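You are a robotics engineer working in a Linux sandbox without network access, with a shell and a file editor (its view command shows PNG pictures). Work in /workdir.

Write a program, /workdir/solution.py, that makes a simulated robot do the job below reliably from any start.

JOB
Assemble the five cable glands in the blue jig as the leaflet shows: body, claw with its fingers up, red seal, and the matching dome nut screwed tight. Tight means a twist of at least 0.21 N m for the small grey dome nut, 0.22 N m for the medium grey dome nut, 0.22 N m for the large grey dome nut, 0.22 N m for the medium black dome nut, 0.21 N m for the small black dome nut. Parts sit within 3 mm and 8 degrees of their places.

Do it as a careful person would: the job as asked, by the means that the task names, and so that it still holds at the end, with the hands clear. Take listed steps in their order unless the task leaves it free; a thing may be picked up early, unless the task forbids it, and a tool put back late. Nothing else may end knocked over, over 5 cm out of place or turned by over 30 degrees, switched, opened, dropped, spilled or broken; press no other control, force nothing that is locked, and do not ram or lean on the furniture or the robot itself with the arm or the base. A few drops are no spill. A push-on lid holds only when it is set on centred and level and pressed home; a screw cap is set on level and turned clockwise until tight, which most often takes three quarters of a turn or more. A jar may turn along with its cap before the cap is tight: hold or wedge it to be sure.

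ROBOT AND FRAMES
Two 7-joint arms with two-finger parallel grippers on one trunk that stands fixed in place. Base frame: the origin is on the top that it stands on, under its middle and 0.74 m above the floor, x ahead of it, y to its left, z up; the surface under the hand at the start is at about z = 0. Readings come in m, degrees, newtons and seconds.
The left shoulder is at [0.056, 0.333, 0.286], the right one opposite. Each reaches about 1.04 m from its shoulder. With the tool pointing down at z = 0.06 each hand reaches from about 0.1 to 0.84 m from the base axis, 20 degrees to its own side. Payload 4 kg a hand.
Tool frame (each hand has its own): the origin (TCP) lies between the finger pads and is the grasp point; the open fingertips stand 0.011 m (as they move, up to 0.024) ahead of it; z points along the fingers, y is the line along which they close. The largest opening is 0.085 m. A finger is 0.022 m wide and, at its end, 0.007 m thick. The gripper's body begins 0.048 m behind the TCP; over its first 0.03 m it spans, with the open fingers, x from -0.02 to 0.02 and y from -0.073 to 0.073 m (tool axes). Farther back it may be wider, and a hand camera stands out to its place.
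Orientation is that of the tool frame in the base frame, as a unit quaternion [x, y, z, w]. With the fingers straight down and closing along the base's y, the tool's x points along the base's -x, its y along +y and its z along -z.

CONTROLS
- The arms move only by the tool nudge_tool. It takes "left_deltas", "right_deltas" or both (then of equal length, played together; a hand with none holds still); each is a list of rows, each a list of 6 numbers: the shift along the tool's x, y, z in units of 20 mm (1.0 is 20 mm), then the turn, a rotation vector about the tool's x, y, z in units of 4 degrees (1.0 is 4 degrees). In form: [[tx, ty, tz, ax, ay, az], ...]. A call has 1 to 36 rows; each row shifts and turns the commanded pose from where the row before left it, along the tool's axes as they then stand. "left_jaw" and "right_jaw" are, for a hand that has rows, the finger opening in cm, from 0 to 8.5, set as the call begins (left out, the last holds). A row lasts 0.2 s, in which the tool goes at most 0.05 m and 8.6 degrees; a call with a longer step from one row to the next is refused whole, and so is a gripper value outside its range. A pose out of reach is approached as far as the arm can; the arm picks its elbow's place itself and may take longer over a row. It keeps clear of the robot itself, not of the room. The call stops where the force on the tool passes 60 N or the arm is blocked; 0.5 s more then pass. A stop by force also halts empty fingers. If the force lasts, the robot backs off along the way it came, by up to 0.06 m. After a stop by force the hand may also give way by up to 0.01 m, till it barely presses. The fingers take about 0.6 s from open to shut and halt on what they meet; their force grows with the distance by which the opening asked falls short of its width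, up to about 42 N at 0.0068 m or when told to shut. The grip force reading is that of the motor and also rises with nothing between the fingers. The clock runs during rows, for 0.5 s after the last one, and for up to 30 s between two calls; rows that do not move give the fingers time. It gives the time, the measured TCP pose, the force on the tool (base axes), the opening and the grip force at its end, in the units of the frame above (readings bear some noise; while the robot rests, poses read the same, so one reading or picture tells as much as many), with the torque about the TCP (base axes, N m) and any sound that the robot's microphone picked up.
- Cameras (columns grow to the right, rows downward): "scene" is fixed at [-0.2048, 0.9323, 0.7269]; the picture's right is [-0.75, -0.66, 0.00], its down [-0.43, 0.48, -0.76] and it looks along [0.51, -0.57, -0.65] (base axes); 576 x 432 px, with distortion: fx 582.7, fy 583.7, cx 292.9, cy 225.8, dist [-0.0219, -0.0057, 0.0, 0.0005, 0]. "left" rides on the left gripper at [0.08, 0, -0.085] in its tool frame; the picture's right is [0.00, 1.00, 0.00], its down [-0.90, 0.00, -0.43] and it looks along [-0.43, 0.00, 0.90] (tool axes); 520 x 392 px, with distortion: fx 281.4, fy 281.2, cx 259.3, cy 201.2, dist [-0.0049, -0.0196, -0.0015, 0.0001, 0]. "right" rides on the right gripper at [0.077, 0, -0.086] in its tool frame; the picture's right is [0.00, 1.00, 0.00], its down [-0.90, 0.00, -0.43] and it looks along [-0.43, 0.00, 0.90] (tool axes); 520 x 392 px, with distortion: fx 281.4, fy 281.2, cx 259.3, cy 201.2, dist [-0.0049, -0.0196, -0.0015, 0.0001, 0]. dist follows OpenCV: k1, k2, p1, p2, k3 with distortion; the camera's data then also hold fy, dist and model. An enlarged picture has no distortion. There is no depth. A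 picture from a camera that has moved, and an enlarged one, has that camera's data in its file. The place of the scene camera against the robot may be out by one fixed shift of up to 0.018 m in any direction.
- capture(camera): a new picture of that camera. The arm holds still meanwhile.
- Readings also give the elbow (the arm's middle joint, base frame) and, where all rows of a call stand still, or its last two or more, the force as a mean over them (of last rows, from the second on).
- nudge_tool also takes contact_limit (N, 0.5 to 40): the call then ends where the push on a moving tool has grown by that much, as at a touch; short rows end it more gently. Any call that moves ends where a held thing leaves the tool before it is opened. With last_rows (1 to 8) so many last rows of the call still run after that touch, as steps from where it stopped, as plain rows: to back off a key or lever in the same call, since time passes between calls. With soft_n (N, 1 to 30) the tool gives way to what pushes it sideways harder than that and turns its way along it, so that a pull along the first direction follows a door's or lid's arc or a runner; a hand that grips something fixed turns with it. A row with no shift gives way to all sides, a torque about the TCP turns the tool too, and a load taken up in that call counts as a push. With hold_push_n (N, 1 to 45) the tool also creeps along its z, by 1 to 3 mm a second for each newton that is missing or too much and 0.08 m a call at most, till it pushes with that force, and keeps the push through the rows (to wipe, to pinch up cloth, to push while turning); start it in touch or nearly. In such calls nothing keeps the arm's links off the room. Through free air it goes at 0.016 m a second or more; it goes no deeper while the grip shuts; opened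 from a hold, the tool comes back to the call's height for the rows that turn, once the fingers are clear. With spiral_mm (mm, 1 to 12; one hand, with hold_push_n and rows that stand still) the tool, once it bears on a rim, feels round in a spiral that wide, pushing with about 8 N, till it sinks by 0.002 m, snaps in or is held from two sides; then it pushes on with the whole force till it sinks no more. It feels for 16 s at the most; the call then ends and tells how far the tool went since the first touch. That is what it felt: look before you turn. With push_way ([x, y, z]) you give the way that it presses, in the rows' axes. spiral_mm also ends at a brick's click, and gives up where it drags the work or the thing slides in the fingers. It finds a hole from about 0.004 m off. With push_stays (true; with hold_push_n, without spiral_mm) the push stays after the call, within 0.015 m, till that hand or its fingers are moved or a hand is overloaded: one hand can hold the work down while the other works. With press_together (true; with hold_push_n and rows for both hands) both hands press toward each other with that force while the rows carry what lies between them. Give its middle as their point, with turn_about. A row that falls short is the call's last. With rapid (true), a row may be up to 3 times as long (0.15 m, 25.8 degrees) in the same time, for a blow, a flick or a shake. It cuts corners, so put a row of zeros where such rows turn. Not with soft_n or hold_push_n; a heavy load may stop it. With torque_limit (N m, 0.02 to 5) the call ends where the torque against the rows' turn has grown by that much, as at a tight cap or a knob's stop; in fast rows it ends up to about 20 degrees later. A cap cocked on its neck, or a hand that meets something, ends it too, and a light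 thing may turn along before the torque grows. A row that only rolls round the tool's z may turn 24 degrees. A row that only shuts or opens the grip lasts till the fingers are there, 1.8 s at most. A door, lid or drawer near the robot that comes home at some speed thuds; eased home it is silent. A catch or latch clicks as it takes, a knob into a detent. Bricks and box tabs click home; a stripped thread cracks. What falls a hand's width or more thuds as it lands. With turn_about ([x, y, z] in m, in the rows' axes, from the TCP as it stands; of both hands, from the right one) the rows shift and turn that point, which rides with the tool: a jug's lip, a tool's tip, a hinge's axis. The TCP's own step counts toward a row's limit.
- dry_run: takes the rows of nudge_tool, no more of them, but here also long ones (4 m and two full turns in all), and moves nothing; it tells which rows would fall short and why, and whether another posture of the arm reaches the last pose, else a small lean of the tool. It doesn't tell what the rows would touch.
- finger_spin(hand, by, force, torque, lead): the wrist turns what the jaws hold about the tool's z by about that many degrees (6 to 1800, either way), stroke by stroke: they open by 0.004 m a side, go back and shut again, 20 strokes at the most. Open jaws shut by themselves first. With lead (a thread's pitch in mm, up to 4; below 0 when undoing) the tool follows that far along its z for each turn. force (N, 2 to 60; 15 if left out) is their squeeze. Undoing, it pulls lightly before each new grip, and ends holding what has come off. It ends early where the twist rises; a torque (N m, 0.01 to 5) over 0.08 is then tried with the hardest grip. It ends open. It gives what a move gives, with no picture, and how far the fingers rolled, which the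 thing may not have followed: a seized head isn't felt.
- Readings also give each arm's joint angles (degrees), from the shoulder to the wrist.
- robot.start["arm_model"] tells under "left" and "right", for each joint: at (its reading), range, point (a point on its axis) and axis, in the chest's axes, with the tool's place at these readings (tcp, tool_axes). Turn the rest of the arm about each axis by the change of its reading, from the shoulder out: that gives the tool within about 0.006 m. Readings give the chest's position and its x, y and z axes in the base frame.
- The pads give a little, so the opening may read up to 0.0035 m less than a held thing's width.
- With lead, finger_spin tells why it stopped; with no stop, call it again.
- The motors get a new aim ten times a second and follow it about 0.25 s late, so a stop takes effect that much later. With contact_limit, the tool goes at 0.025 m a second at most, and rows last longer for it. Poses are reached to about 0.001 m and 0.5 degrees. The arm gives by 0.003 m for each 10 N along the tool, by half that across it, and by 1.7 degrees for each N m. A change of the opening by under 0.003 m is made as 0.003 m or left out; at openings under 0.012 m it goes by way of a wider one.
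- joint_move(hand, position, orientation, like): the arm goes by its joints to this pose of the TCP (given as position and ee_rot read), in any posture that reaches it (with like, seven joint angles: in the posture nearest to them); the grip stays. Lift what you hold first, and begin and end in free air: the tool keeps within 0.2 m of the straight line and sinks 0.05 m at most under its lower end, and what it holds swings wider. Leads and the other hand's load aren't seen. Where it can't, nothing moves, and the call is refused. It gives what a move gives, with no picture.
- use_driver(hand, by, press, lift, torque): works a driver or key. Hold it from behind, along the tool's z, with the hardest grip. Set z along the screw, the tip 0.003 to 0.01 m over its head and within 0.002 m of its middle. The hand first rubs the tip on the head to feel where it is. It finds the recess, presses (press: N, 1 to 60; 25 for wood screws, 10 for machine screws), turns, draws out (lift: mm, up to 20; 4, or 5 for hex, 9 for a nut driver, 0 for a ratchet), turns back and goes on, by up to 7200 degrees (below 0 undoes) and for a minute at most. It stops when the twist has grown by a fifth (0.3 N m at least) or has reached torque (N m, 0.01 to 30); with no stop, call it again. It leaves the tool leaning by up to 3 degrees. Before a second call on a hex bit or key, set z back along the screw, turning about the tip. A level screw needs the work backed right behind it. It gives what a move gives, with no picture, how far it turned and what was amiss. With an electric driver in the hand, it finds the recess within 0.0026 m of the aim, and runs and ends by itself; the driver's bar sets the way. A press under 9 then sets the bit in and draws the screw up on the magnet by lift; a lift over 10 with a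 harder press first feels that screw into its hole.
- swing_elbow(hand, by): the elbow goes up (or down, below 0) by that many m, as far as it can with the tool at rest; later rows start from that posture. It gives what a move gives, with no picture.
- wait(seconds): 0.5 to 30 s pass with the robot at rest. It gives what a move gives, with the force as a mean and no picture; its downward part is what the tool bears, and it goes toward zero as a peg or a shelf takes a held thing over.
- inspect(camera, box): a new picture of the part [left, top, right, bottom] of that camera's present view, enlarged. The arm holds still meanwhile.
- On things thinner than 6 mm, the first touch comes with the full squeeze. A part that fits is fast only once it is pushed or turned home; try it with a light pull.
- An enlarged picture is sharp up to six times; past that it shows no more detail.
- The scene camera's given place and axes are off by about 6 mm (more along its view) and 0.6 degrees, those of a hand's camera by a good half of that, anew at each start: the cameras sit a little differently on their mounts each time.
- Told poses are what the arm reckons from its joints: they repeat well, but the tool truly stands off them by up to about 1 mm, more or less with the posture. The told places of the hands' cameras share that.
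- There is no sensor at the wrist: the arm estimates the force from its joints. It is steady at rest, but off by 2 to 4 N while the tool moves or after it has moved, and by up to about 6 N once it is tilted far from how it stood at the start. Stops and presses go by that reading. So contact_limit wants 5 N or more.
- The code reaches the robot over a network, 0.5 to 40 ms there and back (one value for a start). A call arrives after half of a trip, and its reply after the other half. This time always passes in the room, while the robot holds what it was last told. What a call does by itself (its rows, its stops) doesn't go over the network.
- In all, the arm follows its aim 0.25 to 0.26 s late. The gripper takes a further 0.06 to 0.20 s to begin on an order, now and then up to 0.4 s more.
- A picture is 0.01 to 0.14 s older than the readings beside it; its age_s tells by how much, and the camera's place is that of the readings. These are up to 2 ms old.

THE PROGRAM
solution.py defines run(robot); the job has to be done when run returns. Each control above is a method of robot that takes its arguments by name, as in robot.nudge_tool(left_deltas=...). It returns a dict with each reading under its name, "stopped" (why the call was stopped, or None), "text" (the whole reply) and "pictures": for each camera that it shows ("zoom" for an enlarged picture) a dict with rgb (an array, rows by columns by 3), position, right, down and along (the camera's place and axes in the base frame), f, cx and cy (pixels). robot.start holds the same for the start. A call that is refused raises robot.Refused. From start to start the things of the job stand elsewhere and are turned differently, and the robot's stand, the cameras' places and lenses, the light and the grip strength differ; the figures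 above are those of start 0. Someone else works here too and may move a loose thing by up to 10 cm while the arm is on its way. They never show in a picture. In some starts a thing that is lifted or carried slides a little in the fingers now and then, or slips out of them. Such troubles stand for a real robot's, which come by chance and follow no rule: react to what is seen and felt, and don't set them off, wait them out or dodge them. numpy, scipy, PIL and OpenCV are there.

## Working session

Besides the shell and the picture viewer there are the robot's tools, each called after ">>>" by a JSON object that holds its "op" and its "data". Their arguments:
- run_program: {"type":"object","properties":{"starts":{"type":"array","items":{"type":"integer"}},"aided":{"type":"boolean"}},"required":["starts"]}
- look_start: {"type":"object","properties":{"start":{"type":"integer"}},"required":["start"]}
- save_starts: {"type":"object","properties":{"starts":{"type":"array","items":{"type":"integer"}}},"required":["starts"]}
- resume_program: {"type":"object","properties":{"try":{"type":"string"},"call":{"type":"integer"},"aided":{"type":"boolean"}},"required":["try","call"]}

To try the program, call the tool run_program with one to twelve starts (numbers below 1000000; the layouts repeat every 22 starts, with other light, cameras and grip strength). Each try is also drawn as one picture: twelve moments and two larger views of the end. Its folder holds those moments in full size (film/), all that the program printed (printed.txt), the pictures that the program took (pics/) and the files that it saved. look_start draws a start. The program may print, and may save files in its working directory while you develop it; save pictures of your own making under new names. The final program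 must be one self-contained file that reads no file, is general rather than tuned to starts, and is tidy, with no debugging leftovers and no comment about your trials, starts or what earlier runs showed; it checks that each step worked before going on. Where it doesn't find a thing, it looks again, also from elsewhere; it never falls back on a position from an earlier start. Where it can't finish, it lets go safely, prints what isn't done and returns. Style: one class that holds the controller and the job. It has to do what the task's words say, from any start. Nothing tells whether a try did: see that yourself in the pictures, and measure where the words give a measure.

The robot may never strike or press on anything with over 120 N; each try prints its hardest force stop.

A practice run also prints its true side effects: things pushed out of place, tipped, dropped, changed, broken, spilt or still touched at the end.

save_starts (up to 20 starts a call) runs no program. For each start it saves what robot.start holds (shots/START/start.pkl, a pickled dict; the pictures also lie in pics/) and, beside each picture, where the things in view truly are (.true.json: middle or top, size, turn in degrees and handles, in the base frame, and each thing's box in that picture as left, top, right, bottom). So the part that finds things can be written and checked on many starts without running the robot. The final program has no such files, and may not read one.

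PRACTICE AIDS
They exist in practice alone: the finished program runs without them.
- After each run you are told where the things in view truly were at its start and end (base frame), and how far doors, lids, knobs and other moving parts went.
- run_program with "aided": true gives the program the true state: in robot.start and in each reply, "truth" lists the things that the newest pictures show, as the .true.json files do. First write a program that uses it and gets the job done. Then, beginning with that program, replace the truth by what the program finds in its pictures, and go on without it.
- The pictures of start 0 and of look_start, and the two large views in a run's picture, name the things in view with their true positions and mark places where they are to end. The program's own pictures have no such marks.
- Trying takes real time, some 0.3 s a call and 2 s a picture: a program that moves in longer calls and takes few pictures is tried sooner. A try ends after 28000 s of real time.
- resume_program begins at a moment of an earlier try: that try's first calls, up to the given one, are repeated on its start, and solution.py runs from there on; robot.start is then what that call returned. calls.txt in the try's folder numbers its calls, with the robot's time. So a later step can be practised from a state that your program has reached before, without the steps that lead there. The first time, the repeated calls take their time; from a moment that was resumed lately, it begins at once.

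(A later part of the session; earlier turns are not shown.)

```bash
cd /workdir; sed -n 330,648p src/f_job.py; cat note.py exp.py x2.py
```

```text
    def take_hold(self, part, width):
        """Shuts the fingers on a part and notes how it shows between them. Returns whether it is held."""
        for further in (0, 0.0035, 0.007, 0.0105):
            self.grip(width - SQUEEZE[part.kind] - further)
            if self.state["left_gripper_force"] > FIRM:
                break
        view = self.view_of(part, self.things())
        position, turn = view.tool
        askew = np.cross(part.turn[:, 2], turn[:, 1]) * -(part.turn[:, 2] @ turn[:, 1])
        middle = middle_of(part) - turn[:, 1] * ((middle_of(part) - position) @ turn[:, 1])
        part.turn = spin(askew) @ part.turn
        part.centre = middle - HEIGHT[part.kind] / 2 * part.turn[:, 2]
        freedoms = level_freedoms(part, 0.003, 6 if tilt_of(part.turn) < 5 else 30)
        centre, rotation, score = fit([view], outline_of(part), part.centre, part.turn, freedoms)
        self.note("  grip", "%.1f" % ((self.state["left_grip_width"] - width) * 1000), self.state["left_gripper_force"], "%.2f" % score, (centre - part.centre) @ turn[:, :2] * 1000)
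        self.dump("grip", view, part, fitted=(centre, rotation, score))
        loose = any(part is stray for stray in self.strays)
        as_expected = abs(self.state["left_grip_width"] - width) < (0.012 if loose else 0.003) and score > (0.15 if loose else 0.3)
        if not as_expected or self.state["left_gripper_force"] < FIRM:
            return False
        part.trace = traced(view, outline_of(part, 0.0005), centre, rotation)
        part.look = turn.T @ (centre - position), turn.T @ rotation
        part.grasp = part.look[0] + turn.T @ (part.centre - centre) * [1, 0, 1], part.look[1]
        part.width, part.slid = max(width, self.state["left_grip_width"]), 0.0
        self.parts, self.held = without(self.parts, part), part
        return True

    def track(self, others=()):
        """Looks how far the held part has slid in the fingers and allows for that. Returns None where it is gone."""
        part = self.held
        position, turn = self.pose()
        part.centre, part.turn = position + turn @ part.look[0], turn @ part.look[1]
        if self.state["left_grip_width"] < self.opening + 0.0008:
            return None
        view = self.view_of(part, others)
        position, turn = view.tool
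        part.centre, part.turn = position + turn @ part.look[0], turn @ part.look[1]
        self.dump("track", view, part, others=[(o.kind, o.size, o.centre, o.turn) for o in others])
        pitch = swing(turn[:, 1], 25, position + turn[:, 2] * (fingertip(part.width) - 0.004) - part.centre)
        across, along = shift(turn[:, 0], 0.006), shift(turn[:, 2], 0.007)
        nearby = np.array([across, along, pitch] + [swing(part.turn[:, 2], 20)] * (part.kind == "body")) * 0.08
        best = fit([view], lambda eye: part.trace, part.centre, part.turn, nearby)
        for sweep in ([along], [along, pitch], [across, along, pitch]):
            if best[2] < 0.7:
                centre, rotation, _ = fit([view], lambda eye: part.trace, part.centre, part.turn, sweep)
                other = fit([view], lambda eye: part.trace, centre, rotation, nearby)
                best = other if other[2] > best[2] + 0.05 else best
        centre, rotation, score = best
        slide = np.linalg.norm(centre - part.centre + skin(part.kind, part.size) @ (rotation - part.turn).T, axis=1).max()
        self.note("  track", "%.2f" % score, "%.1f" % (slide * 1000), "off", self.off, *([(centre - part.centre) @ turn * 1000, Rotation.from_matrix(rotation @ part.turn.T).as_rotvec(degrees=True) @ turn, "w %.1f" % ((self.state["left_grip_width"] - part.width) * 1000)] if slide > 0.001 or score < 0.5 else []))
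        if score < 0.4:
            slide = 0.005
        elif slide < 0.0005:
            slide = 0.0
        else:
            look = turn.T @ (centre - position), turn.T @ rotation
            part.grasp, part.look = (part.grasp[0] + look[0] - part.look[0], look[1]), look
        part.centre, part.turn, part.slid = position + turn @ part.grasp[0], turn @ part.grasp[1], part.slid + slide
        return slide

    def carry_height(self):
        tops = [part.centre[2] + HEIGHT[part.kind] for pocket in self.pockets for part in pocket.stack]
        return max([HEIGHT["body"]] + tops) + 0.012

    def route(self, position, turn):
        """Poses that take the held part to a pose, low over the other things, or None."""
        hull = self.hull()
        lowest = (self.aim[0] + hull[:, :3] @ self.aim[1].T)[:, 2].min()
        start = self.aim[0] + max(self.carry_height() - lowest, 0) * UP
        for extra, pace in product((0, 0.015, 0.04, 0.1, 0.2), (1, 0.3, 3)):
            lifted = start + extra * UP, self.aim[1]
            way = arc(lifted, (position + extra * UP, turn), pace) or [lifted]
            gaps = self.clearance(*stacked(way), hull)
            if np.isfinite(joints_for(*stacked(way))[1]).all() and gaps.min() > min(0.008, gaps[0] - 0.001, gaps[-1] - 0.001):
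                self.note("  carry", extra, pace, len(way), "gap %.3f" % gaps.min())
                return between(self.aim, lifted, 0.02) + way + between(way[-1], (position, turn))
        return None

    def carry(self, position, turn):
        """Takes the held part to a pose. Returns why it stopped short, or None."""
        way = self.route(position, turn)
        if way is None:
            self.note("  carry by joints")
            return self.rise() or self.fly(position + 0.06 * UP, turn) or self.move(position)
        return self.follow(way)

    def release(self):
        part, self.held = self.held, None
        self.grip(part.width + 0.01)
        self.rise()

    def mislay(self, part):
        """Notes that a part is somewhere near its last place, in an unknown attitude."""
        self.note("  MISLAID", part.kind, part.size, part.centre, self.state["stopped"])
        self.held, self.parts, self.strays = None, without(self.parts, part), without(self.strays, part) + [part]

    def set_down(self):
        """Puts the held part on a free spot of the table."""
        part = self.held
        for attempt in range(6):
            position, turn = self.plan_rest(part) or (self.aim[0] * [1, 1, 0], self.aim[1])
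            trouble = self.carry(position + self.carry_height() * UP, turn)
            slide = self.track()
            if slide is None:
                return self.mislay(part)
            if attempt < 3 and (trouble or slide > 0.002):
                continue
            left = self.lower(position - 0.0005 * UP, self.carry_height())
            slide = self.track()
            if slide is None or left < 0.008:
                break
            self.clutter.append((part.centre[:2], 0.02, 0.03))
        self.release()
        if slide is None or slide > 0.003 or left > 0.004 or tilt_of(part.turn) > 5 or any(part is stray for stray in self.strays):
            return self.mislay(part)
        part.centre, part.turn = part.centre * [1, 1, 0], yawed(heading_of(part.turn))
        self.parts.append(part)

    def aside(self, position, turn, support):
        """A place near a tool pose from which the camera looks as straight down on the support as it can."""
        offset = (position + turn @ self.mount.eye - support.centre) * [1, 1, 0]
        places = position - offset * np.linspace(0.8, 0, 7)[:, None]
        far_edge = support.centre * [1, 1, 0] + 0.03 * UP + (girth(support) + 0.008) * unit(offset)
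        cut_off = project(self.mount, (far_edge - places) @ turn)[:, 1] < 5
        cost = self.strain([(place, turn) for place in places], self.held.width, rises=(0,))
        return places[int(np.argmin(np.minimum(cost, 99) - np.arange(7)[::-1] / 2 + 20 * cut_off))]

    def insert(self, pocket):
        """Puts the held part in its place in the pocket and lets go, or else sets it down."""
        part = self.held
        support = {"body": pocket, "seal": pocket.stack and pocket.stack[-1]}.get(part.kind) or pocket.stack[0]
        for _ in range(4):
            strain, rotation = self.plan_seat(part, part.grasp, pocket)
            if not np.isfinite(strain) or part.slid > 0.0025:
                break
            position, turn = tool_pose(part.grasp, support.centre * [1, 1, 0] + self.carry_height() * UP, rotation)
            trouble = self.carry(self.aside(position, turn, support), turn)
            slide = self.track()
            if slide is None:
                return self.mislay(part)
            if trouble or slide > 0.001:
                continue
            self.note("  aside", "%.0f" % np.degrees(np.arccos(unit(self.aim[0] + turn @ self.mount.eye - support.centre - 0.03 * UP)[2])))
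            if self.refine(support, self.view_of(support, [pocket, part] + pocket.stack), 0.002) < 0.45 and not pocket.in_doubt:
                pocket.in_doubt = True
                break
            foot = support.centre * [1, 1, 0] + (SEAT[part.kind] + DROP[part.kind]) * UP
            position, turn = tool_pose(part.grasp, foot, rotation)
            self.move(position + (self.carry_height() - foot[2]) * UP, turn)
            left = self.lower(position, MOUTH[part.kind] - foot[2] + (0.015 if part.kind in HEXAGONAL else 0.005))
            if abs(foot[2] + left - MOUTH[part.kind]) < 0.0025:
                self.feel_in()
            slide = self.track([pocket] + pocket.stack)
            if slide is None or part.centre[2] < MOUTH[part.kind] - 0.001 and (tilt_of(part.turn) < 8 or part.kind == "nut"):
                self.release()
                part.centre, part.turn = foot - DROP[part.kind] * UP, rotation
                pocket.in_doubt = not self.seated(part, pocket)
                return pocket.stack.append(part)
            pocket.in_doubt = True
        return self.set_down()

    def seated(self, part, pocket):
        """Whether a slanting picture shows a part level in its place."""
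        view = self.view_of(part, [pocket] + pocket.stack)
        self.dump("seated", view, part)
        centre, _, level = fit([view], outline_of(part), part.centre, part.turn, level_freedoms(part, 0.003))
        _, turn, leaning = fit([view], outline_of(part), part.centre, part.turn,
                               level_freedoms(part, 0.004)[:2] + [swing((1, 0, 0), 10), swing((0, 1, 0), 10)])
        self.note("  seated", part.kind, part.size, "%.2f" % level, (centre - part.centre) @ self.aim[1][:, :2] * 1000, "tilt %.1f" % tilt_of(turn), "%.2f" % leaning)
        return level > 0.45 and np.linalg.norm(centre - part.centre) < 0.0023 and (tilt_of(turn) < 6 or leaning < level + 0.02)

    # ---- screwing

    def plan_stroke(self, pocket, nut):
        """Lean, starting yaw and sweep of the best clockwise stroke on the nut's flats, or None."""
        flat = heading_of(nut.turn) + 90
        yaws = flat - np.arange(0, 360, 10)
        options = []
        for lean in (0, 12, -12, 18, -18, 24, -24):
            poses = [tool_pose(grasp_of(nut, yaw, lean), nut.centre * [1, 1, 0] + (SEAT["nut"] - 0.006) * UP, nut.turn)
                     for yaw in yaws]
            cost = self.strain(poses, grip_width(nut) * 1.155 + 0.008, pocket.stack, rises=(0,))
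            for first, sweep in product(range(0, 36, 6), (60, 120, 180)):
                worst = np.roll(cost, -first)[:sweep // 10 + 1].max()
                options.append((worst + 300 / sweep + (lean / 15) ** 2, lean, yaws[first], sweep))
        best = min(options)
        self.note("  stroke", best)
        return best[1:] if np.isfinite(best[0]) else None

    def tighten(self, pocket):
        """Screws the nut down, stroke by stroke, until two strokes in a row end at the twist. Returns whether so."""
        nut = pocket.stack[-1]
        plan = self.plan_stroke(pocket, nut)
        if not plan:
            return False
        lean, first, sweep = plan
        clear = grip_width(nut) * 1.155 + 0.008
        grasp, turned, stops = grasp_of(nut, 0, lean), 0.0, 0
        grasp = grasp[0], facing(0, lean).T

        def pose_at(yaw):
            foot = nut.centre * [1, 1, 0] + (SEAT["nut"] - PITCH * min(turned, TRAVEL) / 360) * UP
            return tool_pose(grasp, foot, yawed(yaw))

        def swept(start, end, step):
            count = int(abs(end - start) / (step if lean == 0 else min(step, 8)) + 0.999)
            return [pose_at(yaw) for yaw in np.linspace(start, end, count + 1)]

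        position, turn = pose_at(first)
        self.grip(clear)
        self.fly(position + HOVER * UP, turn)
        self.lower(position, 0.025)
        start = first
        while stops < 2 and turned < 2 * TRAVEL:
            self.grip(grip_width(nut) - SQUEEZE["nut"])
            width = self.state["left_grip_width"] - grip_width(nut)
            options = {"hold_push_n": 5} if turned < 180 else {}
            step = 4 if stops else 8 if turned + sweep > TRAVEL - 180 or turned < 180 else 16
            stopped = self.follow(swept(start, first - sweep, step)[1:], torque_limit=TWIST, **options)
            end = first - sweep / 2 + wrap(yaw_of(self.pose()[1]) - first + sweep / 2)
            turned += start - end
            stops = stops + 1 if stopped else 0
            self.note("  turn", round(turned), "w %.1f" % (width * 1000), "z %.1f" % ((self.pose()[0] - pose_at(end)[0])[2] * 1000), (self.pose()[0] - pose_at(end)[0])[:2] * 1000, self.state["left_contact_force"], self.state["left_ft_torque"][2], stopped and stopped[:40])
            if options:
                self.aim = self.pose()
            self.grip(clear)
            start = end + 60 * ((first + 3 - end) // 60)
            if stops < 2:
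                self.follow(swept(end, start, 22))
                self.aim = (self.aim[0] + self.pose()[0]) / 2, self.aim[1]
        self.rise()
        nut.centre[2], nut.turn = SEAT["nut"] - PITCH * TRAVEL / 360, yawed(end - 90)
        return self.seated(nut, pocket) and stops == 2

    # ---- the whole job

    def takes(self, pocket, part):
        """Whether a part is what the pocket needs next."""
        return (pocket.size, KINDS[len(pocket.stack):][:1]) == (part.size, (part.kind,)) and (
            part.kind not in HEXAGONAL or part.black == pocket.black)

    def make_room(self, part):
        """Moves the nearest other loose part away from one that the fingers can't get at."""
        others = sorted(without(self.parts, part), key=lambda other: np.linalg.norm(other.centre - part.centre))
        for other in others[:2]:
            plan = np.linalg.norm(other.centre - part.centre) < 0.09 and self.plan_grasp(other)
            if plan:
                self.clutter.append((middle_of(part)[:2], 0.02, 0.0))
                return self.pick(other, plan) and self.set_down()
        return None

    def recover(self, part):
        """One step toward having a mislaid part in its place or upright on the table."""
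        looks = sorted(self.looks, key=lambda look: np.linalg.norm(look.point - part.centre))
        if self.pin_down(part, [(part.centre, part.turn)]) or any(self.examine(part, look) for look in looks):
            self.parts = [other for other in self.parts if np.linalg.norm(middle_of(other) - middle_of(part)) > 0.008]
            seats = [(pocket.centre + SEAT[part.kind] * UP, pocket.stack) for pocket in self.pockets if self.takes(pocket, part)]
            for foot, group in seats + [(part.centre * [1, 1, 0], self.parts)]:
                if tilt_of(part.turn) < 6 and np.linalg.norm(part.centre - foot) < 0.0025:
                    part.centre[2], part.turn = foot[2], yawed(heading_of(part.turn))
                    group.append(part)
                    self.note("RECOVERED", part.kind, part.size, part.centre)
                    break
            else:
                plan = self.plan_rescue(part)
                if not plan:
                    self.make_room(part)
                elif self.pick(part, plan):
                    self.set_down()
                return
        self.strays = without(self.strays, part)

    def advance(self, pocket):
        """One try at the next step for a pocket."""
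        if pocket.in_doubt and pocket.stack:
            part = pocket.stack[-1]
            if self.face(middle_of(part), 0.16, slant=30) and not self.seated(part, pocket):
                self.mislay(pocket.stack.pop())
            pocket.in_doubt = False
        elif len(pocket.stack) == len(KINDS):
            pocket.tight = self.tighten(pocket)
            self.note("TIGHT", pocket.size, pocket.black, pocket.tight)
        else:
            kind = KINDS[len(pocket.stack)]
            wanted = SimpleNamespace(kind=kind, size=pocket.size, black=pocket.black and kind in HEXAGONAL,
                                     centre=pocket.centre, turn=np.eye(3))
            part = self.locate(wanted)
            plan = part and self.plan_grasp(part, pocket)
            if not part:
                pocket.tries += TRIES // 3
                self.mislay(wanted)
            elif not plan:
                self.make_room(part)
            elif self.pick(part, plan):
                self.insert(pocket) if plan.direct else self.set_down()
            self.note("STEP", kind, pocket.size, pocket.black, len(pocket.stack) > KINDS.index(kind))

    def assemble(self):
        self.park_right_arm()
        self.find_jig()
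        self.calibrate()
        self.survey()
        self.work()
        self.rise(0.08)

    def work(self):
        rescues = 0
        while True:
            unfinished = [pocket for pocket in self.pockets if not pocket.tight and pocket.tries < TRIES]
            if self.strays and rescues < 8:
                rescues += 1
                self.recover(self.strays[-1])
            elif unfinished:
                rescues, self.strays = 0, []
                pocket = min(unfinished, key=lambda pocket: (not pocket.in_doubt, ROUND[len(pocket.stack)], -pocket.size, -len(pocket.stack)))
                pocket.tries += 1
                self.advance(pocket)
            else:
                break


    def note(self, *items):
        with open("log.txt", "a") as f:
            print("%.0f" % self.state["t"], *[np.round(i, 4 if i.size and np.abs(i).max() < 0.9 and i.size > 3 else 2 if i.size and np.abs(i).max() > 0.9 else 3).tolist() if isinstance(i, (np.ndarray, np.floating)) else i for i in items], file=f)

    def dump(self, tag, view, part, **more):
        import pickle
        if view is None or not hasattr(view, "picture"):
            return
        keep = lambda t: SimpleNamespace(kind=t.kind, size=t.size, black=t.black, centre=t.centre.copy(), turn=t.turn.copy())
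        picture = dict(view.picture)
        picture["rgb"] = cv2.imencode(".png", np.asarray(picture["rgb"], np.uint8))[1]
        with open("views.pkl", "ab") as f:
            pickle.dump(dict(tag=tag, t=self.state["t"], part=dict(vars(part)), picture=picture, error=self.camera_error, state={k: v for k, v in self.state.items() if k.startswith("left")},
                             things=[keep(t) for t in self.things()], jig=self.jig, mount=self.mount, truth=getattr(self, "truth", None), boards=self.boards, clutter=self.clutter, **more), f)


def run(robot):
    GlandAssembler(robot).assemble()


class Spy:
    def __init__(self, robot):
        self.robot, self.truth = robot, None

    def __getattr__(self, name):
        return getattr(self.robot, name)

    def inspect(self, **k):
        r = self.robot.inspect(**k)
        self.truth = r.get("truth")
        return r


class Dropper(GlandAssembler):
    truth = property(lambda self: self.robot.truth)

    def tighten(self, pocket):
        return True

    def insert(self, pocket):
        part, key = self.held, (id(pocket), self.held.kind)
        if key in self.dropped or self.rng.random() > 0.45:
            if key not in self.dropped and self.rng.random() < 0.5:
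                a = self.rng.uniform(0, 6.3); e = self.rng.uniform(0.0012, 0.0025) * np.array([np.cos(a), np.sin(a), 0])
                part.grasp = part.grasp[0] + e, part.grasp[1]
                self.note("ERROR", part.kind, part.size, e * 1000)
            self.dropped.add(key)
            return super().insert(pocket)
        self.dropped.add(key)
        for _ in range(60):
            spot = part.centre + (pocket.centre - part.centre) * self.rng.uniform(0.2, 1.05)
            turn = facing(yaw_of(self.aim[1]) + self.rng.uniform(-30, 30), self.rng.choice([-1, 1]) * self.rng.uniform(15, 50))
            position = spot * [1, 1, 0] + (self.carry_height() + 0.012) * UP - turn @ part.grasp[0]
            if np.isfinite(self.strain([(position, turn)], part.width + 0.02)[0]):
                self.carry(position, turn)
                self.track()
                self.grip(part.width + 0.012)
                self.note("DROP", part.kind, part.size, part.black, spot[:2])
                return self.mislay(part)
        return super().insert(pocket)

    def advance(self, pocket):
        if self.state["t"] > 2300:
            pocket.tries = TRIES
            return
        super().advance(pocket)

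    def recover(self, part):
        super().recover(part)
        if not any(part is stray for stray in self.strays) and not any(part is thing for thing in self.things()):
            self.note("GAVE UP", part.kind, part.size)
            for pocket in self.pockets:
                if self.takes(pocket, part):
                    pocket.tries = TRIES
                    break


def run(robot):
    job = Dropper(Spy(robot))
    job.dropped, job.rng = set(), np.random.default_rng(int(1e4 * sum(robot.start["left_position"])))
    job.assemble()
```

```bash
cd /workdir; cat src/b_vis.py
```

```text
# ---------------------------------------------------------------- geometry

def unit(v):
    return v / np.maximum(np.linalg.norm(v, axis=-1, keepdims=True), 1e-12)


def spin(vector):
    """Rotation matrix of a rotation vector in radians."""
    return cv2.Rodrigues(np.asarray(vector, float))[0]


def yawed(degrees):
    return spin(UP * np.radians(degrees))


def wrap(angle, period=360.0):
    return (angle + period / 2) % period - period / 2


def hex_radius(x, y):
    x, y = np.abs(x), np.abs(y)
    return np.maximum(x, 0.5 * x + 0.8660254 * y)


def shape(kind, size):
    """A thing in its own frame: solids (inner, outer, bottom, top) and edges (radius, height), round and hexagonal."""
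    flat, neck, bore, ring = ACROSS_FLATS[size] / 2, NECK[size], BORE[size], RING[size]
    wall, hole, stub = ring - 0.0027, HOLE[size], STUB[size]
    form = SimpleNamespace(tubes=[], hexagons=[], circles=[], underside=[], loops=[], dome=None)
    if kind == "pocket":
        form.hexagons = [(flat + 0.0016, flat + 0.0046, 0.004, RIM)]
        form.loops = [(flat + 0.0046, RIM), (flat + 0.0016, RIM), (flat + 0.0005, RIM - 0.0015)]
    elif kind == "body":
        form.tubes = [(wall, stub, 0.0008, 0.020), (bore, neck, 0.016, 0.030), (wall, stub - 0.0008, 0, 0.002)]
        form.hexagons = [(wall, flat, 0.0093, 0.0163)]
        form.circles = [(neck - 0.0008, 0.030), (neck, 0.0293), (bore, 0.030), (neck, 0.0163)]
        form.underside = [(stub - 0.0008, 0), (stub, 0.0008), (wall, 0), (stub, 0.0093), (wall, 0.020)]
        form.loops = [(flat, 0.0163), (flat, 0.0093)]
    elif kind == "claw":
        form.tubes = [(wall, ring, 0, 0.018)]
        form.circles = [(ring - 0.0003, 0.018), (wall, 0.018), (ring, COLLAR), (ring, 0), (wall, 0)]
    elif kind == "seal":
        form.tubes = [(0, wall - 0.001, 0, 0.012), (0, ring, 0.012, 0.016)]
        form.circles = [(ring - 0.0002, 0.0155), (RECESS[size], 0.016), (wall - 0.001, 0)]
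        form.underside = [(ring - 0.0002, 0.0123)]
    else:
        form.tubes = [(neck, flat - 0.0005, 0.013, 0.020), (hole, flat - 0.003, 0.0225, 0.025)]
        form.hexagons = [(neck, flat, 0, 0.013)]
        form.circles = [(hole + 0.0002, 0.025), (hole, 0.022)]
        form.underside = [(neck + 0.0003, 0)]
        form.loops = [(flat, 0.0132), (flat, 0)]
        form.dome = (flat - 0.0003 - DOME, 0.025 - DOME)
    return form


def inside(form, points, slack=3e-4):
    x, y, z = points[..., 0], points[..., 1], points[..., 2]
    r = np.hypot(x, y)
    hit = np.zeros(r.shape, bool)
    for solids, extent in ((form.tubes, r), (form.hexagons, hex_radius(x, y))):
        for inner, outer, low, high in solids:
            hit |= (extent > inner + slack) & (extent < outer - slack) & (z > low + slack) & (z < high - slack)
    if form.dome:
        radius, height = form.dome
        hit |= np.hypot(r - radius, z - height) < DOME - slack
    return hit


def line(start, end, step):
    count = max(2, int(np.linalg.norm(end - start) / step))
    points = start + (end - start) * ((np.arange(count) + 0.5) / count)[:, None]
    return points, np.tile(unit(end - start), (count, 1))


def circle(radius, z, step):
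    a = np.linspace(0, 2 * np.pi, max(12, int(2 * np.pi * radius / step)), endpoint=False)
    return (np.c_[radius * np.cos(a), radius * np.sin(a), np.full(len(a), z)],
            np.c_[-np.sin(a), np.cos(a), np.zeros(len(a))])


def hex_corners(flat, z):
    a = np.radians(np.arange(30, 391, 60))
    return np.c_[np.cos(a), np.sin(a), 0 * a] * flat / 0.8660254 + z * UP


def joined(curves):
    return tuple(np.vstack(column) for column in zip(*curves))


def as_seen(points, eye):
    """The points as a camera at eye sees them, laid on the plane through the origin that faces it."""
    across = unit(np.cross(eye, [0.3, 0.7, 0.1]))
    flat = (points - eye) * (eye @ eye) / ((eye - points) @ eye)[:, None]
    return flat @ np.array([across, np.cross(unit(eye), across)]).T


def dome_outline(form, eye, step):
    radius, height = form.dome
    rings = [(radius + DOME * np.cos(a), height + DOME * np.sin(a)) for a in np.radians(np.arange(0, 91, 15))]
    points = np.vstack([circle(r, z, r / 10)[0] for r, z in rings + [(radius + DOME, form.loops[0][1])]])
    corners = points[cv2.convexHull(as_seen(points, eye).astype(np.float32), returnPoints=False).ravel()]
    sides = np.roll(corners, -1, 0) - corners
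    ends = np.cumsum(np.linalg.norm(sides, axis=1))
    marks = np.arange(0, ends[-1], step)
    i = np.searchsorted(ends, marks)
    points = corners[i] + sides[i] - unit(sides[i]) * (ends[i] - marks)[:, None]
    above = points[:, 2] > form.loops[0][1] + 0.0005
    return points[above], unit(sides[i])[above]


def edges_of(form, eye, step):
    """All edges and silhouettes of a form seen from eye, hidden ones too, each as points and tangents."""
    curves = [circle(radius, z, step) for radius, z in form.circles + form.underside * bool(unit(eye)[2] < 0.4)]
    for flat, z in form.loops:
        corners = hex_corners(flat, z)
        curves.append(joined(line(corners[i], corners[i + 1], step) for i in range(6)))
    if form.dome:
        curves.append(dome_outline(form, eye, step))
    distance, bearing = np.hypot(*eye[:2]), np.arctan2(eye[1], eye[0])
    if distance > max(0.05, 0.3 * abs(eye[2])):
        for _, flat, low, high in form.hexagons:
            curves.append(joined(line(a, b, step) for a, b in zip(hex_corners(flat, low)[:6], hex_corners(flat, high))))
        for _, radius, low, high in form.tubes[:0 if form.dome else 2]:
            sides = [radius * np.array([np.cos(a), np.sin(a), 0])
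                     for a in bearing + np.arccos(radius / distance) * np.array([1, -1])]
            curves.append(joined(line(side + low * UP, side + high * UP, step) for side in sides))
    return curves


def covered(form, points, eye):
    rays = points[:, None] + unit(eye - points)[:, None] * np.arange(0.0008, 0.05, 0.0014)[:, None]
    return inside(form, rays).any(1)


def period_of(kind, size):
    """The turn about its axis, in degrees, after which a part looks the same; 0 for a round one."""
    return 60 if kind in HEXAGONAL else 360 / CLAW_FINGERS[size] if kind == "claw" else 0


def slitted(points, tangents, size, step):
    """A claw's edges with the gaps between its fingers cut in."""
    period, half = np.radians(period_of("claw", size)), SLIT / 2 / RING[size]
    solid = (abs(wrap(np.arctan2(points[:, 1], points[:, 0]), period)) > 1.5 * half) | (points[:, 2] < HEIGHT["claw"] - 0.0002)
    sides = [RING[size] * np.array([np.cos(a), np.sin(a), 0]) for gap in np.arange(CLAW_FINGERS[size]) * period for a in (gap - half, gap + half)]
    return joined([(points[solid], tangents[solid])] + [line(side + COLLAR * UP, side + HEIGHT["claw"] * UP, 2 * step) for side in sides])


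def contour(kind, size, eye, step=0.001, slits=False):
    """Points and tangents of the edges of a thing that show from eye, evenly spread in the picture, in its own frame."""
    form = shape(kind, size)
    points, tangents = joined(edges_of(form, eye, step))
    if slits and kind == "claw":
        points, tangents = slitted(points, tangents, size, step)
    length = np.linalg.norm(np.cross(tangents, unit(eye - points)), axis=1) * ~covered(form, points, eye)
    kept = np.flatnonzero(np.diff(np.floor(np.cumsum(length) + 0.5), prepend=0))
    if abs(unit(eye)[2]) < 0.5:
        kept = np.delete(kept, cKDTree(as_seen(points[kept], eye)).query_pairs(0.45 * step, output_type="ndarray")[:, 1])
    return points[kept], tangents[kept]


@lru_cache(maxsize=None)
def skin(kind, size):
    """Points on the outside of a part, in its own frame."""
    form = shape(kind, size)
    rings = [circle(outer, z, outer / 3.9)[0] for _, outer, low, high in form.tubes for z in np.linspace(low, high, 5)]
    rings += [hex_corners(outer, z) for _, outer, low, high in form.hexagons for z in np.linspace(low, high, 5)]
    return np.vstack(rings)


def middle_of(part):
    return part.centre + HEIGHT[part.kind] / 2 * part.turn[:, 2]


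def heading_of(turn):
    return np.degrees(np.arctan2(turn[1, 0], turn[0, 0]))


def tilt_of(turn):
    return np.degrees(np.arccos(np.clip(turn[2, 2], -1, 1)))


# ---------------------------------------------------------------- pictures

def edge_field(rgb, valid=None):
    """Edge direction as a doubled angle, scaled to at most 1 for a plain edge; also the edge strength."""
    smooth = cv2.GaussianBlur(np.sqrt(rgb + 6), (0, 0), 0.8)
    dx, dy = cv2.Sobel(smooth, -1, 1, 0) / 8, cv2.Sobel(smooth, -1, 0, 1) / 8
    xx, yy, xy = (dx * dx).mean(2), (dy * dy).mean(2), (dx * dy).mean(2)
    floor = 5 * np.quantile((xx + yy)[valid], 0.4) + 0.07 ** 2
    return (np.dstack([xx - yy, 2 * xy]) / (xx + yy + floor)[..., None]).astype(np.float32), np.dstack([xx, yy, xy])


def make_camera(picture, error):
    """The camera of a picture, corrected by error: a shift and a turn in the camera's own axes."""
    axes = unit(np.array([picture["right"], picture["down"], picture["along"]], float))
    return SimpleNamespace(
        eye=np.array(picture["position"], float) + axes.T @ error[:3], axes=spin(error[3:]) @ axes,
        focus=np.array([picture["f"], picture.get("fy", picture["f"])]),
        centre=np.array([picture["cx"], picture["cy"]]), bend=picture.get("dist", [0, 0])[:2])


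def make_view(picture, error=np.zeros(6)):
    view = make_camera(picture, error)
    view.picture, view.rgb = picture, np.asarray(picture["rgb"], np.float32)
    view.edges, view.tensor = edge_field(view.rgb)
    view.hidden = lambda points: np.zeros(len(points), bool)
    return view


def project(view, points):
    local = (points - view.eye) @ view.axes.T
    flat = local[..., :2] / np.maximum(local[..., 2:], 1e-3)
    r2 = np.minimum((flat ** 2).sum(-1, keepdims=True), 2.0)
    return flat * (1 + view.bend[0] * r2 + view.bend[1] * r2 ** 2) * view.focus + view.centre


def in_picture(view, pixels, border=2):
    return ((pixels >= border) & (pixels <= np.array(view.rgb.shape[1::-1]) - 1 - border)).all(-1)


def on_plane(view, pixels, z):
    rays = np.c_[(np.atleast_2d(pixels) - view.centre) / view.focus, np.ones(len(np.atleast_2d(pixels)))] @ view.axes
    return view.eye + rays * (z - view.eye[2]) / np.minimum(rays[:, 2:], -0.2)


def sample(image, pixels):
    pixels = pixels.astype(np.float32)
    grid = pixels.reshape(-1, pixels.shape[-2], 2)
    return cv2.remap(image, grid, None, cv2.INTER_LINEAR).reshape(pixels.shape[:-1] + image.shape[2:])


def edge_normals(view, points, tangents):
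    pixels = project(view, points)
    along = unit(project(view, points + 1e-4 * tangents) - pixels)
    return pixels, np.stack([along[..., 1], -along[..., 0]], -1)


def edge_response(view, pixels, normals):
    """How plainly an edge with the given normals shows at the pixels, from -1 to 1."""
    field = sample(view.edges, pixels)
    nx, ny = normals[..., 0], normals[..., 1]
    return field[..., 0] * (nx * nx - ny * ny) + field[..., 1] * 2 * nx * ny


def nearest_edges(view, pixels, normals, reach):
    """Offset along the normals to the strongest edge within reach pixels, and how plain that edge is."""
    steps = np.linspace(-reach, reach, 13)
    tensor = sample(view.tensor, pixels[:, None] + normals[:, None] * steps[:, None])
    nx, ny = normals[:, :1], normals[:, 1:]
    strength = np.sqrt(np.maximum(tensor[..., 0] * nx * nx + tensor[..., 1] * ny * ny + 2 * tensor[..., 2] * nx * ny, 0))
    peak = strength.argmax(1)
    rows, k = np.arange(len(peak)), np.clip(peak, 1, 11)
    before, at, after = strength[rows, k - 1], strength[rows, k], strength[rows, k + 1]
    offset = steps[k] + (steps[1] - steps[0]) * np.clip((after - before) / (4 * at - 2 * before - 2 * after + 1e-9), -1, 1)
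    plain = edge_response(view, pixels + normals * offset[:, None], normals)
    return offset, np.maximum(plain, 0) * (k == peak)


def shift(direction, reach):
    return np.r_[np.asarray(direction, float) * reach, 0, 0, 0]


def swing(axis, degrees, about=(0, 0, 0)):
    turn = np.asarray(axis, float) * np.radians(degrees)
    return np.r_[np.cross(about, turn), turn]


def level_freedoms(thing, reach, degrees=6):
    return [shift((1, 0, 0), reach), shift((0, 1, 0), reach)] + [swing(thing.turn[:, 2], degrees)] * (thing.kind in HEXAGONAL)


def outline_of(thing, step=0.001, slits=False):
    return partial(contour, thing.kind, thing.size, step=step, slits=slits)


def shown_edges(view, outline, centre, turn):
    """The edges of a model that a view shows: points (from the centre) and tangents, their pixels and normals."""
    points, tangents = (array @ turn.T for array in outline(turn.T @ (view.eye - centre)))
    pixels, normals = edge_normals(view, centre + points, tangents)
    shown = in_picture(view, pixels) & ~view.hidden(centre + points)
    return points[shown], tangents[shown], pixels[shown], normals[shown]


def summed_response(view, pixels, normals, offsets, spacing):
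    """The edge response summed over the pixels, for each row of offsets along their normals."""
    reach = int(np.abs(offsets).max()) + 2
    along = normals[:, None] * np.arange(-reach, reach + 1)[:, None]
    profile = cv2.GaussianBlur(edge_response(view, pixels[:, None] + along, normals[:, None]),
                               (int(spacing) * 2 + 3, 1), 0.35 * spacing + 0.3)
    return profile[np.arange(len(pixels)), np.rint(offsets).astype(int) + reach].sum(1)


def fit(views, outline, centre, turn, freedoms):
    """Moves a model within the freedoms (shifts and swings about its centre) until its edges lie on the pictures'.

    outline(eye) gives the model's edges in its own frame. Up to four freedoms are searched from end to end,
    more are only followed downhill. Returns the centre, the rotation and the mean edge response.
    """
    freedoms = np.array(freedoms)
    count = {1: 41, 2: 21, 3: 13, 4: 9}.get(len(freedoms), 0)
    trials = np.array(list(product(np.linspace(-1, 1, count), repeat=len(freedoms))), np.float32)
    scale, polishes = 1.0, 3 if count else 6
    while True:
        seen = []
        for view in views:
            points, _, pixels, normals = shown_edges(view, outline, centre, turn)
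            if len(points) < 20:
                return centre, turn, 0.0
            moved = centre + points + 1e-2 * (freedoms[:, None, :3] + np.cross(freedoms[:, None, 3:], points))
            seen.append((view, pixels, normals, ((project(view, moved) - pixels) * normals).sum(-1) * 1e2))
        if not polishes:
            return centre, turn, float(np.mean([edge_response(*edges[:3]).mean() for edges in seen]))
        slopes = np.hstack([edges[3] for edges in seen])
        spacing = np.sqrt((slopes ** 2).mean(1)).max() * scale * 2 / (count - 1)
        if spacing > 0.5:
            response = sum(summed_response(*edges, trials @ (slope * scale).astype(np.float32), spacing) for *edges, slope in seen)
            step = scale * trials[response.argmax()]
            scale *= 2.6 / (count - 1)
        else:
            offset, weight = np.hstack([nearest_edges(*edges[:3], max(3.0, polishes)) for edges in seen])
            weighted = slopes * weight / (1 + (offset / max(polishes - 2, 1)) ** 2)
            step = np.linalg.solve(weighted @ slopes.T + 10 * np.eye(len(slopes)), weighted @ offset)
            polishes -= 1
        move = step @ freedoms
        centre, turn = centre + move[:3], spin(move[3:]) @ turn


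def traced(view, outline, centre, turn):
    """A model's edges, in its own frame, moved onto the plain edges that a picture shows near them."""
    points, tangents, pixels, normals = shown_edges(view, outline, centre, turn)
    offset, plain = nearest_edges(view, pixels, normals, 5.0)
    depth = (centre + points - view.eye) @ view.axes[2]
    points = points + (normals * (offset * depth)[:, None] / view.focus) @ view.axes[:2]
    return points[plain > 0.5] @ turn, tangents[plain > 0.5] @ turn


def finger_gaps(view, size, centre, turn, rings):
    """How plainly a claw's row of gaps shows along rings (radius, height) on it."""
    total, count = 0.0, 0
    for radius, height in rings:
        points = circle(radius, height, radius / 25)[0]
        pixels = project(view, centre + points @ turn.T)
        shown = ~covered(shape("claw", size), points, turn.T @ (view.eye - centre)) & in_picture(view, pixels)
        shown &= ~view.hidden(centre + points @ turn.T)
        shade = np.log(sample(view.rgb, pixels).mean(1) + 8)[shown]
        wave = np.exp(1j * CLAW_FINGERS[size] * np.arctan2(points[shown, 1], points[shown, 0]))
        total, count = total + 2 * abs((shade - shade.sum() / max(len(shade), 1)) @ wave), count + len(shade)
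    return total / max(count, 40)
```

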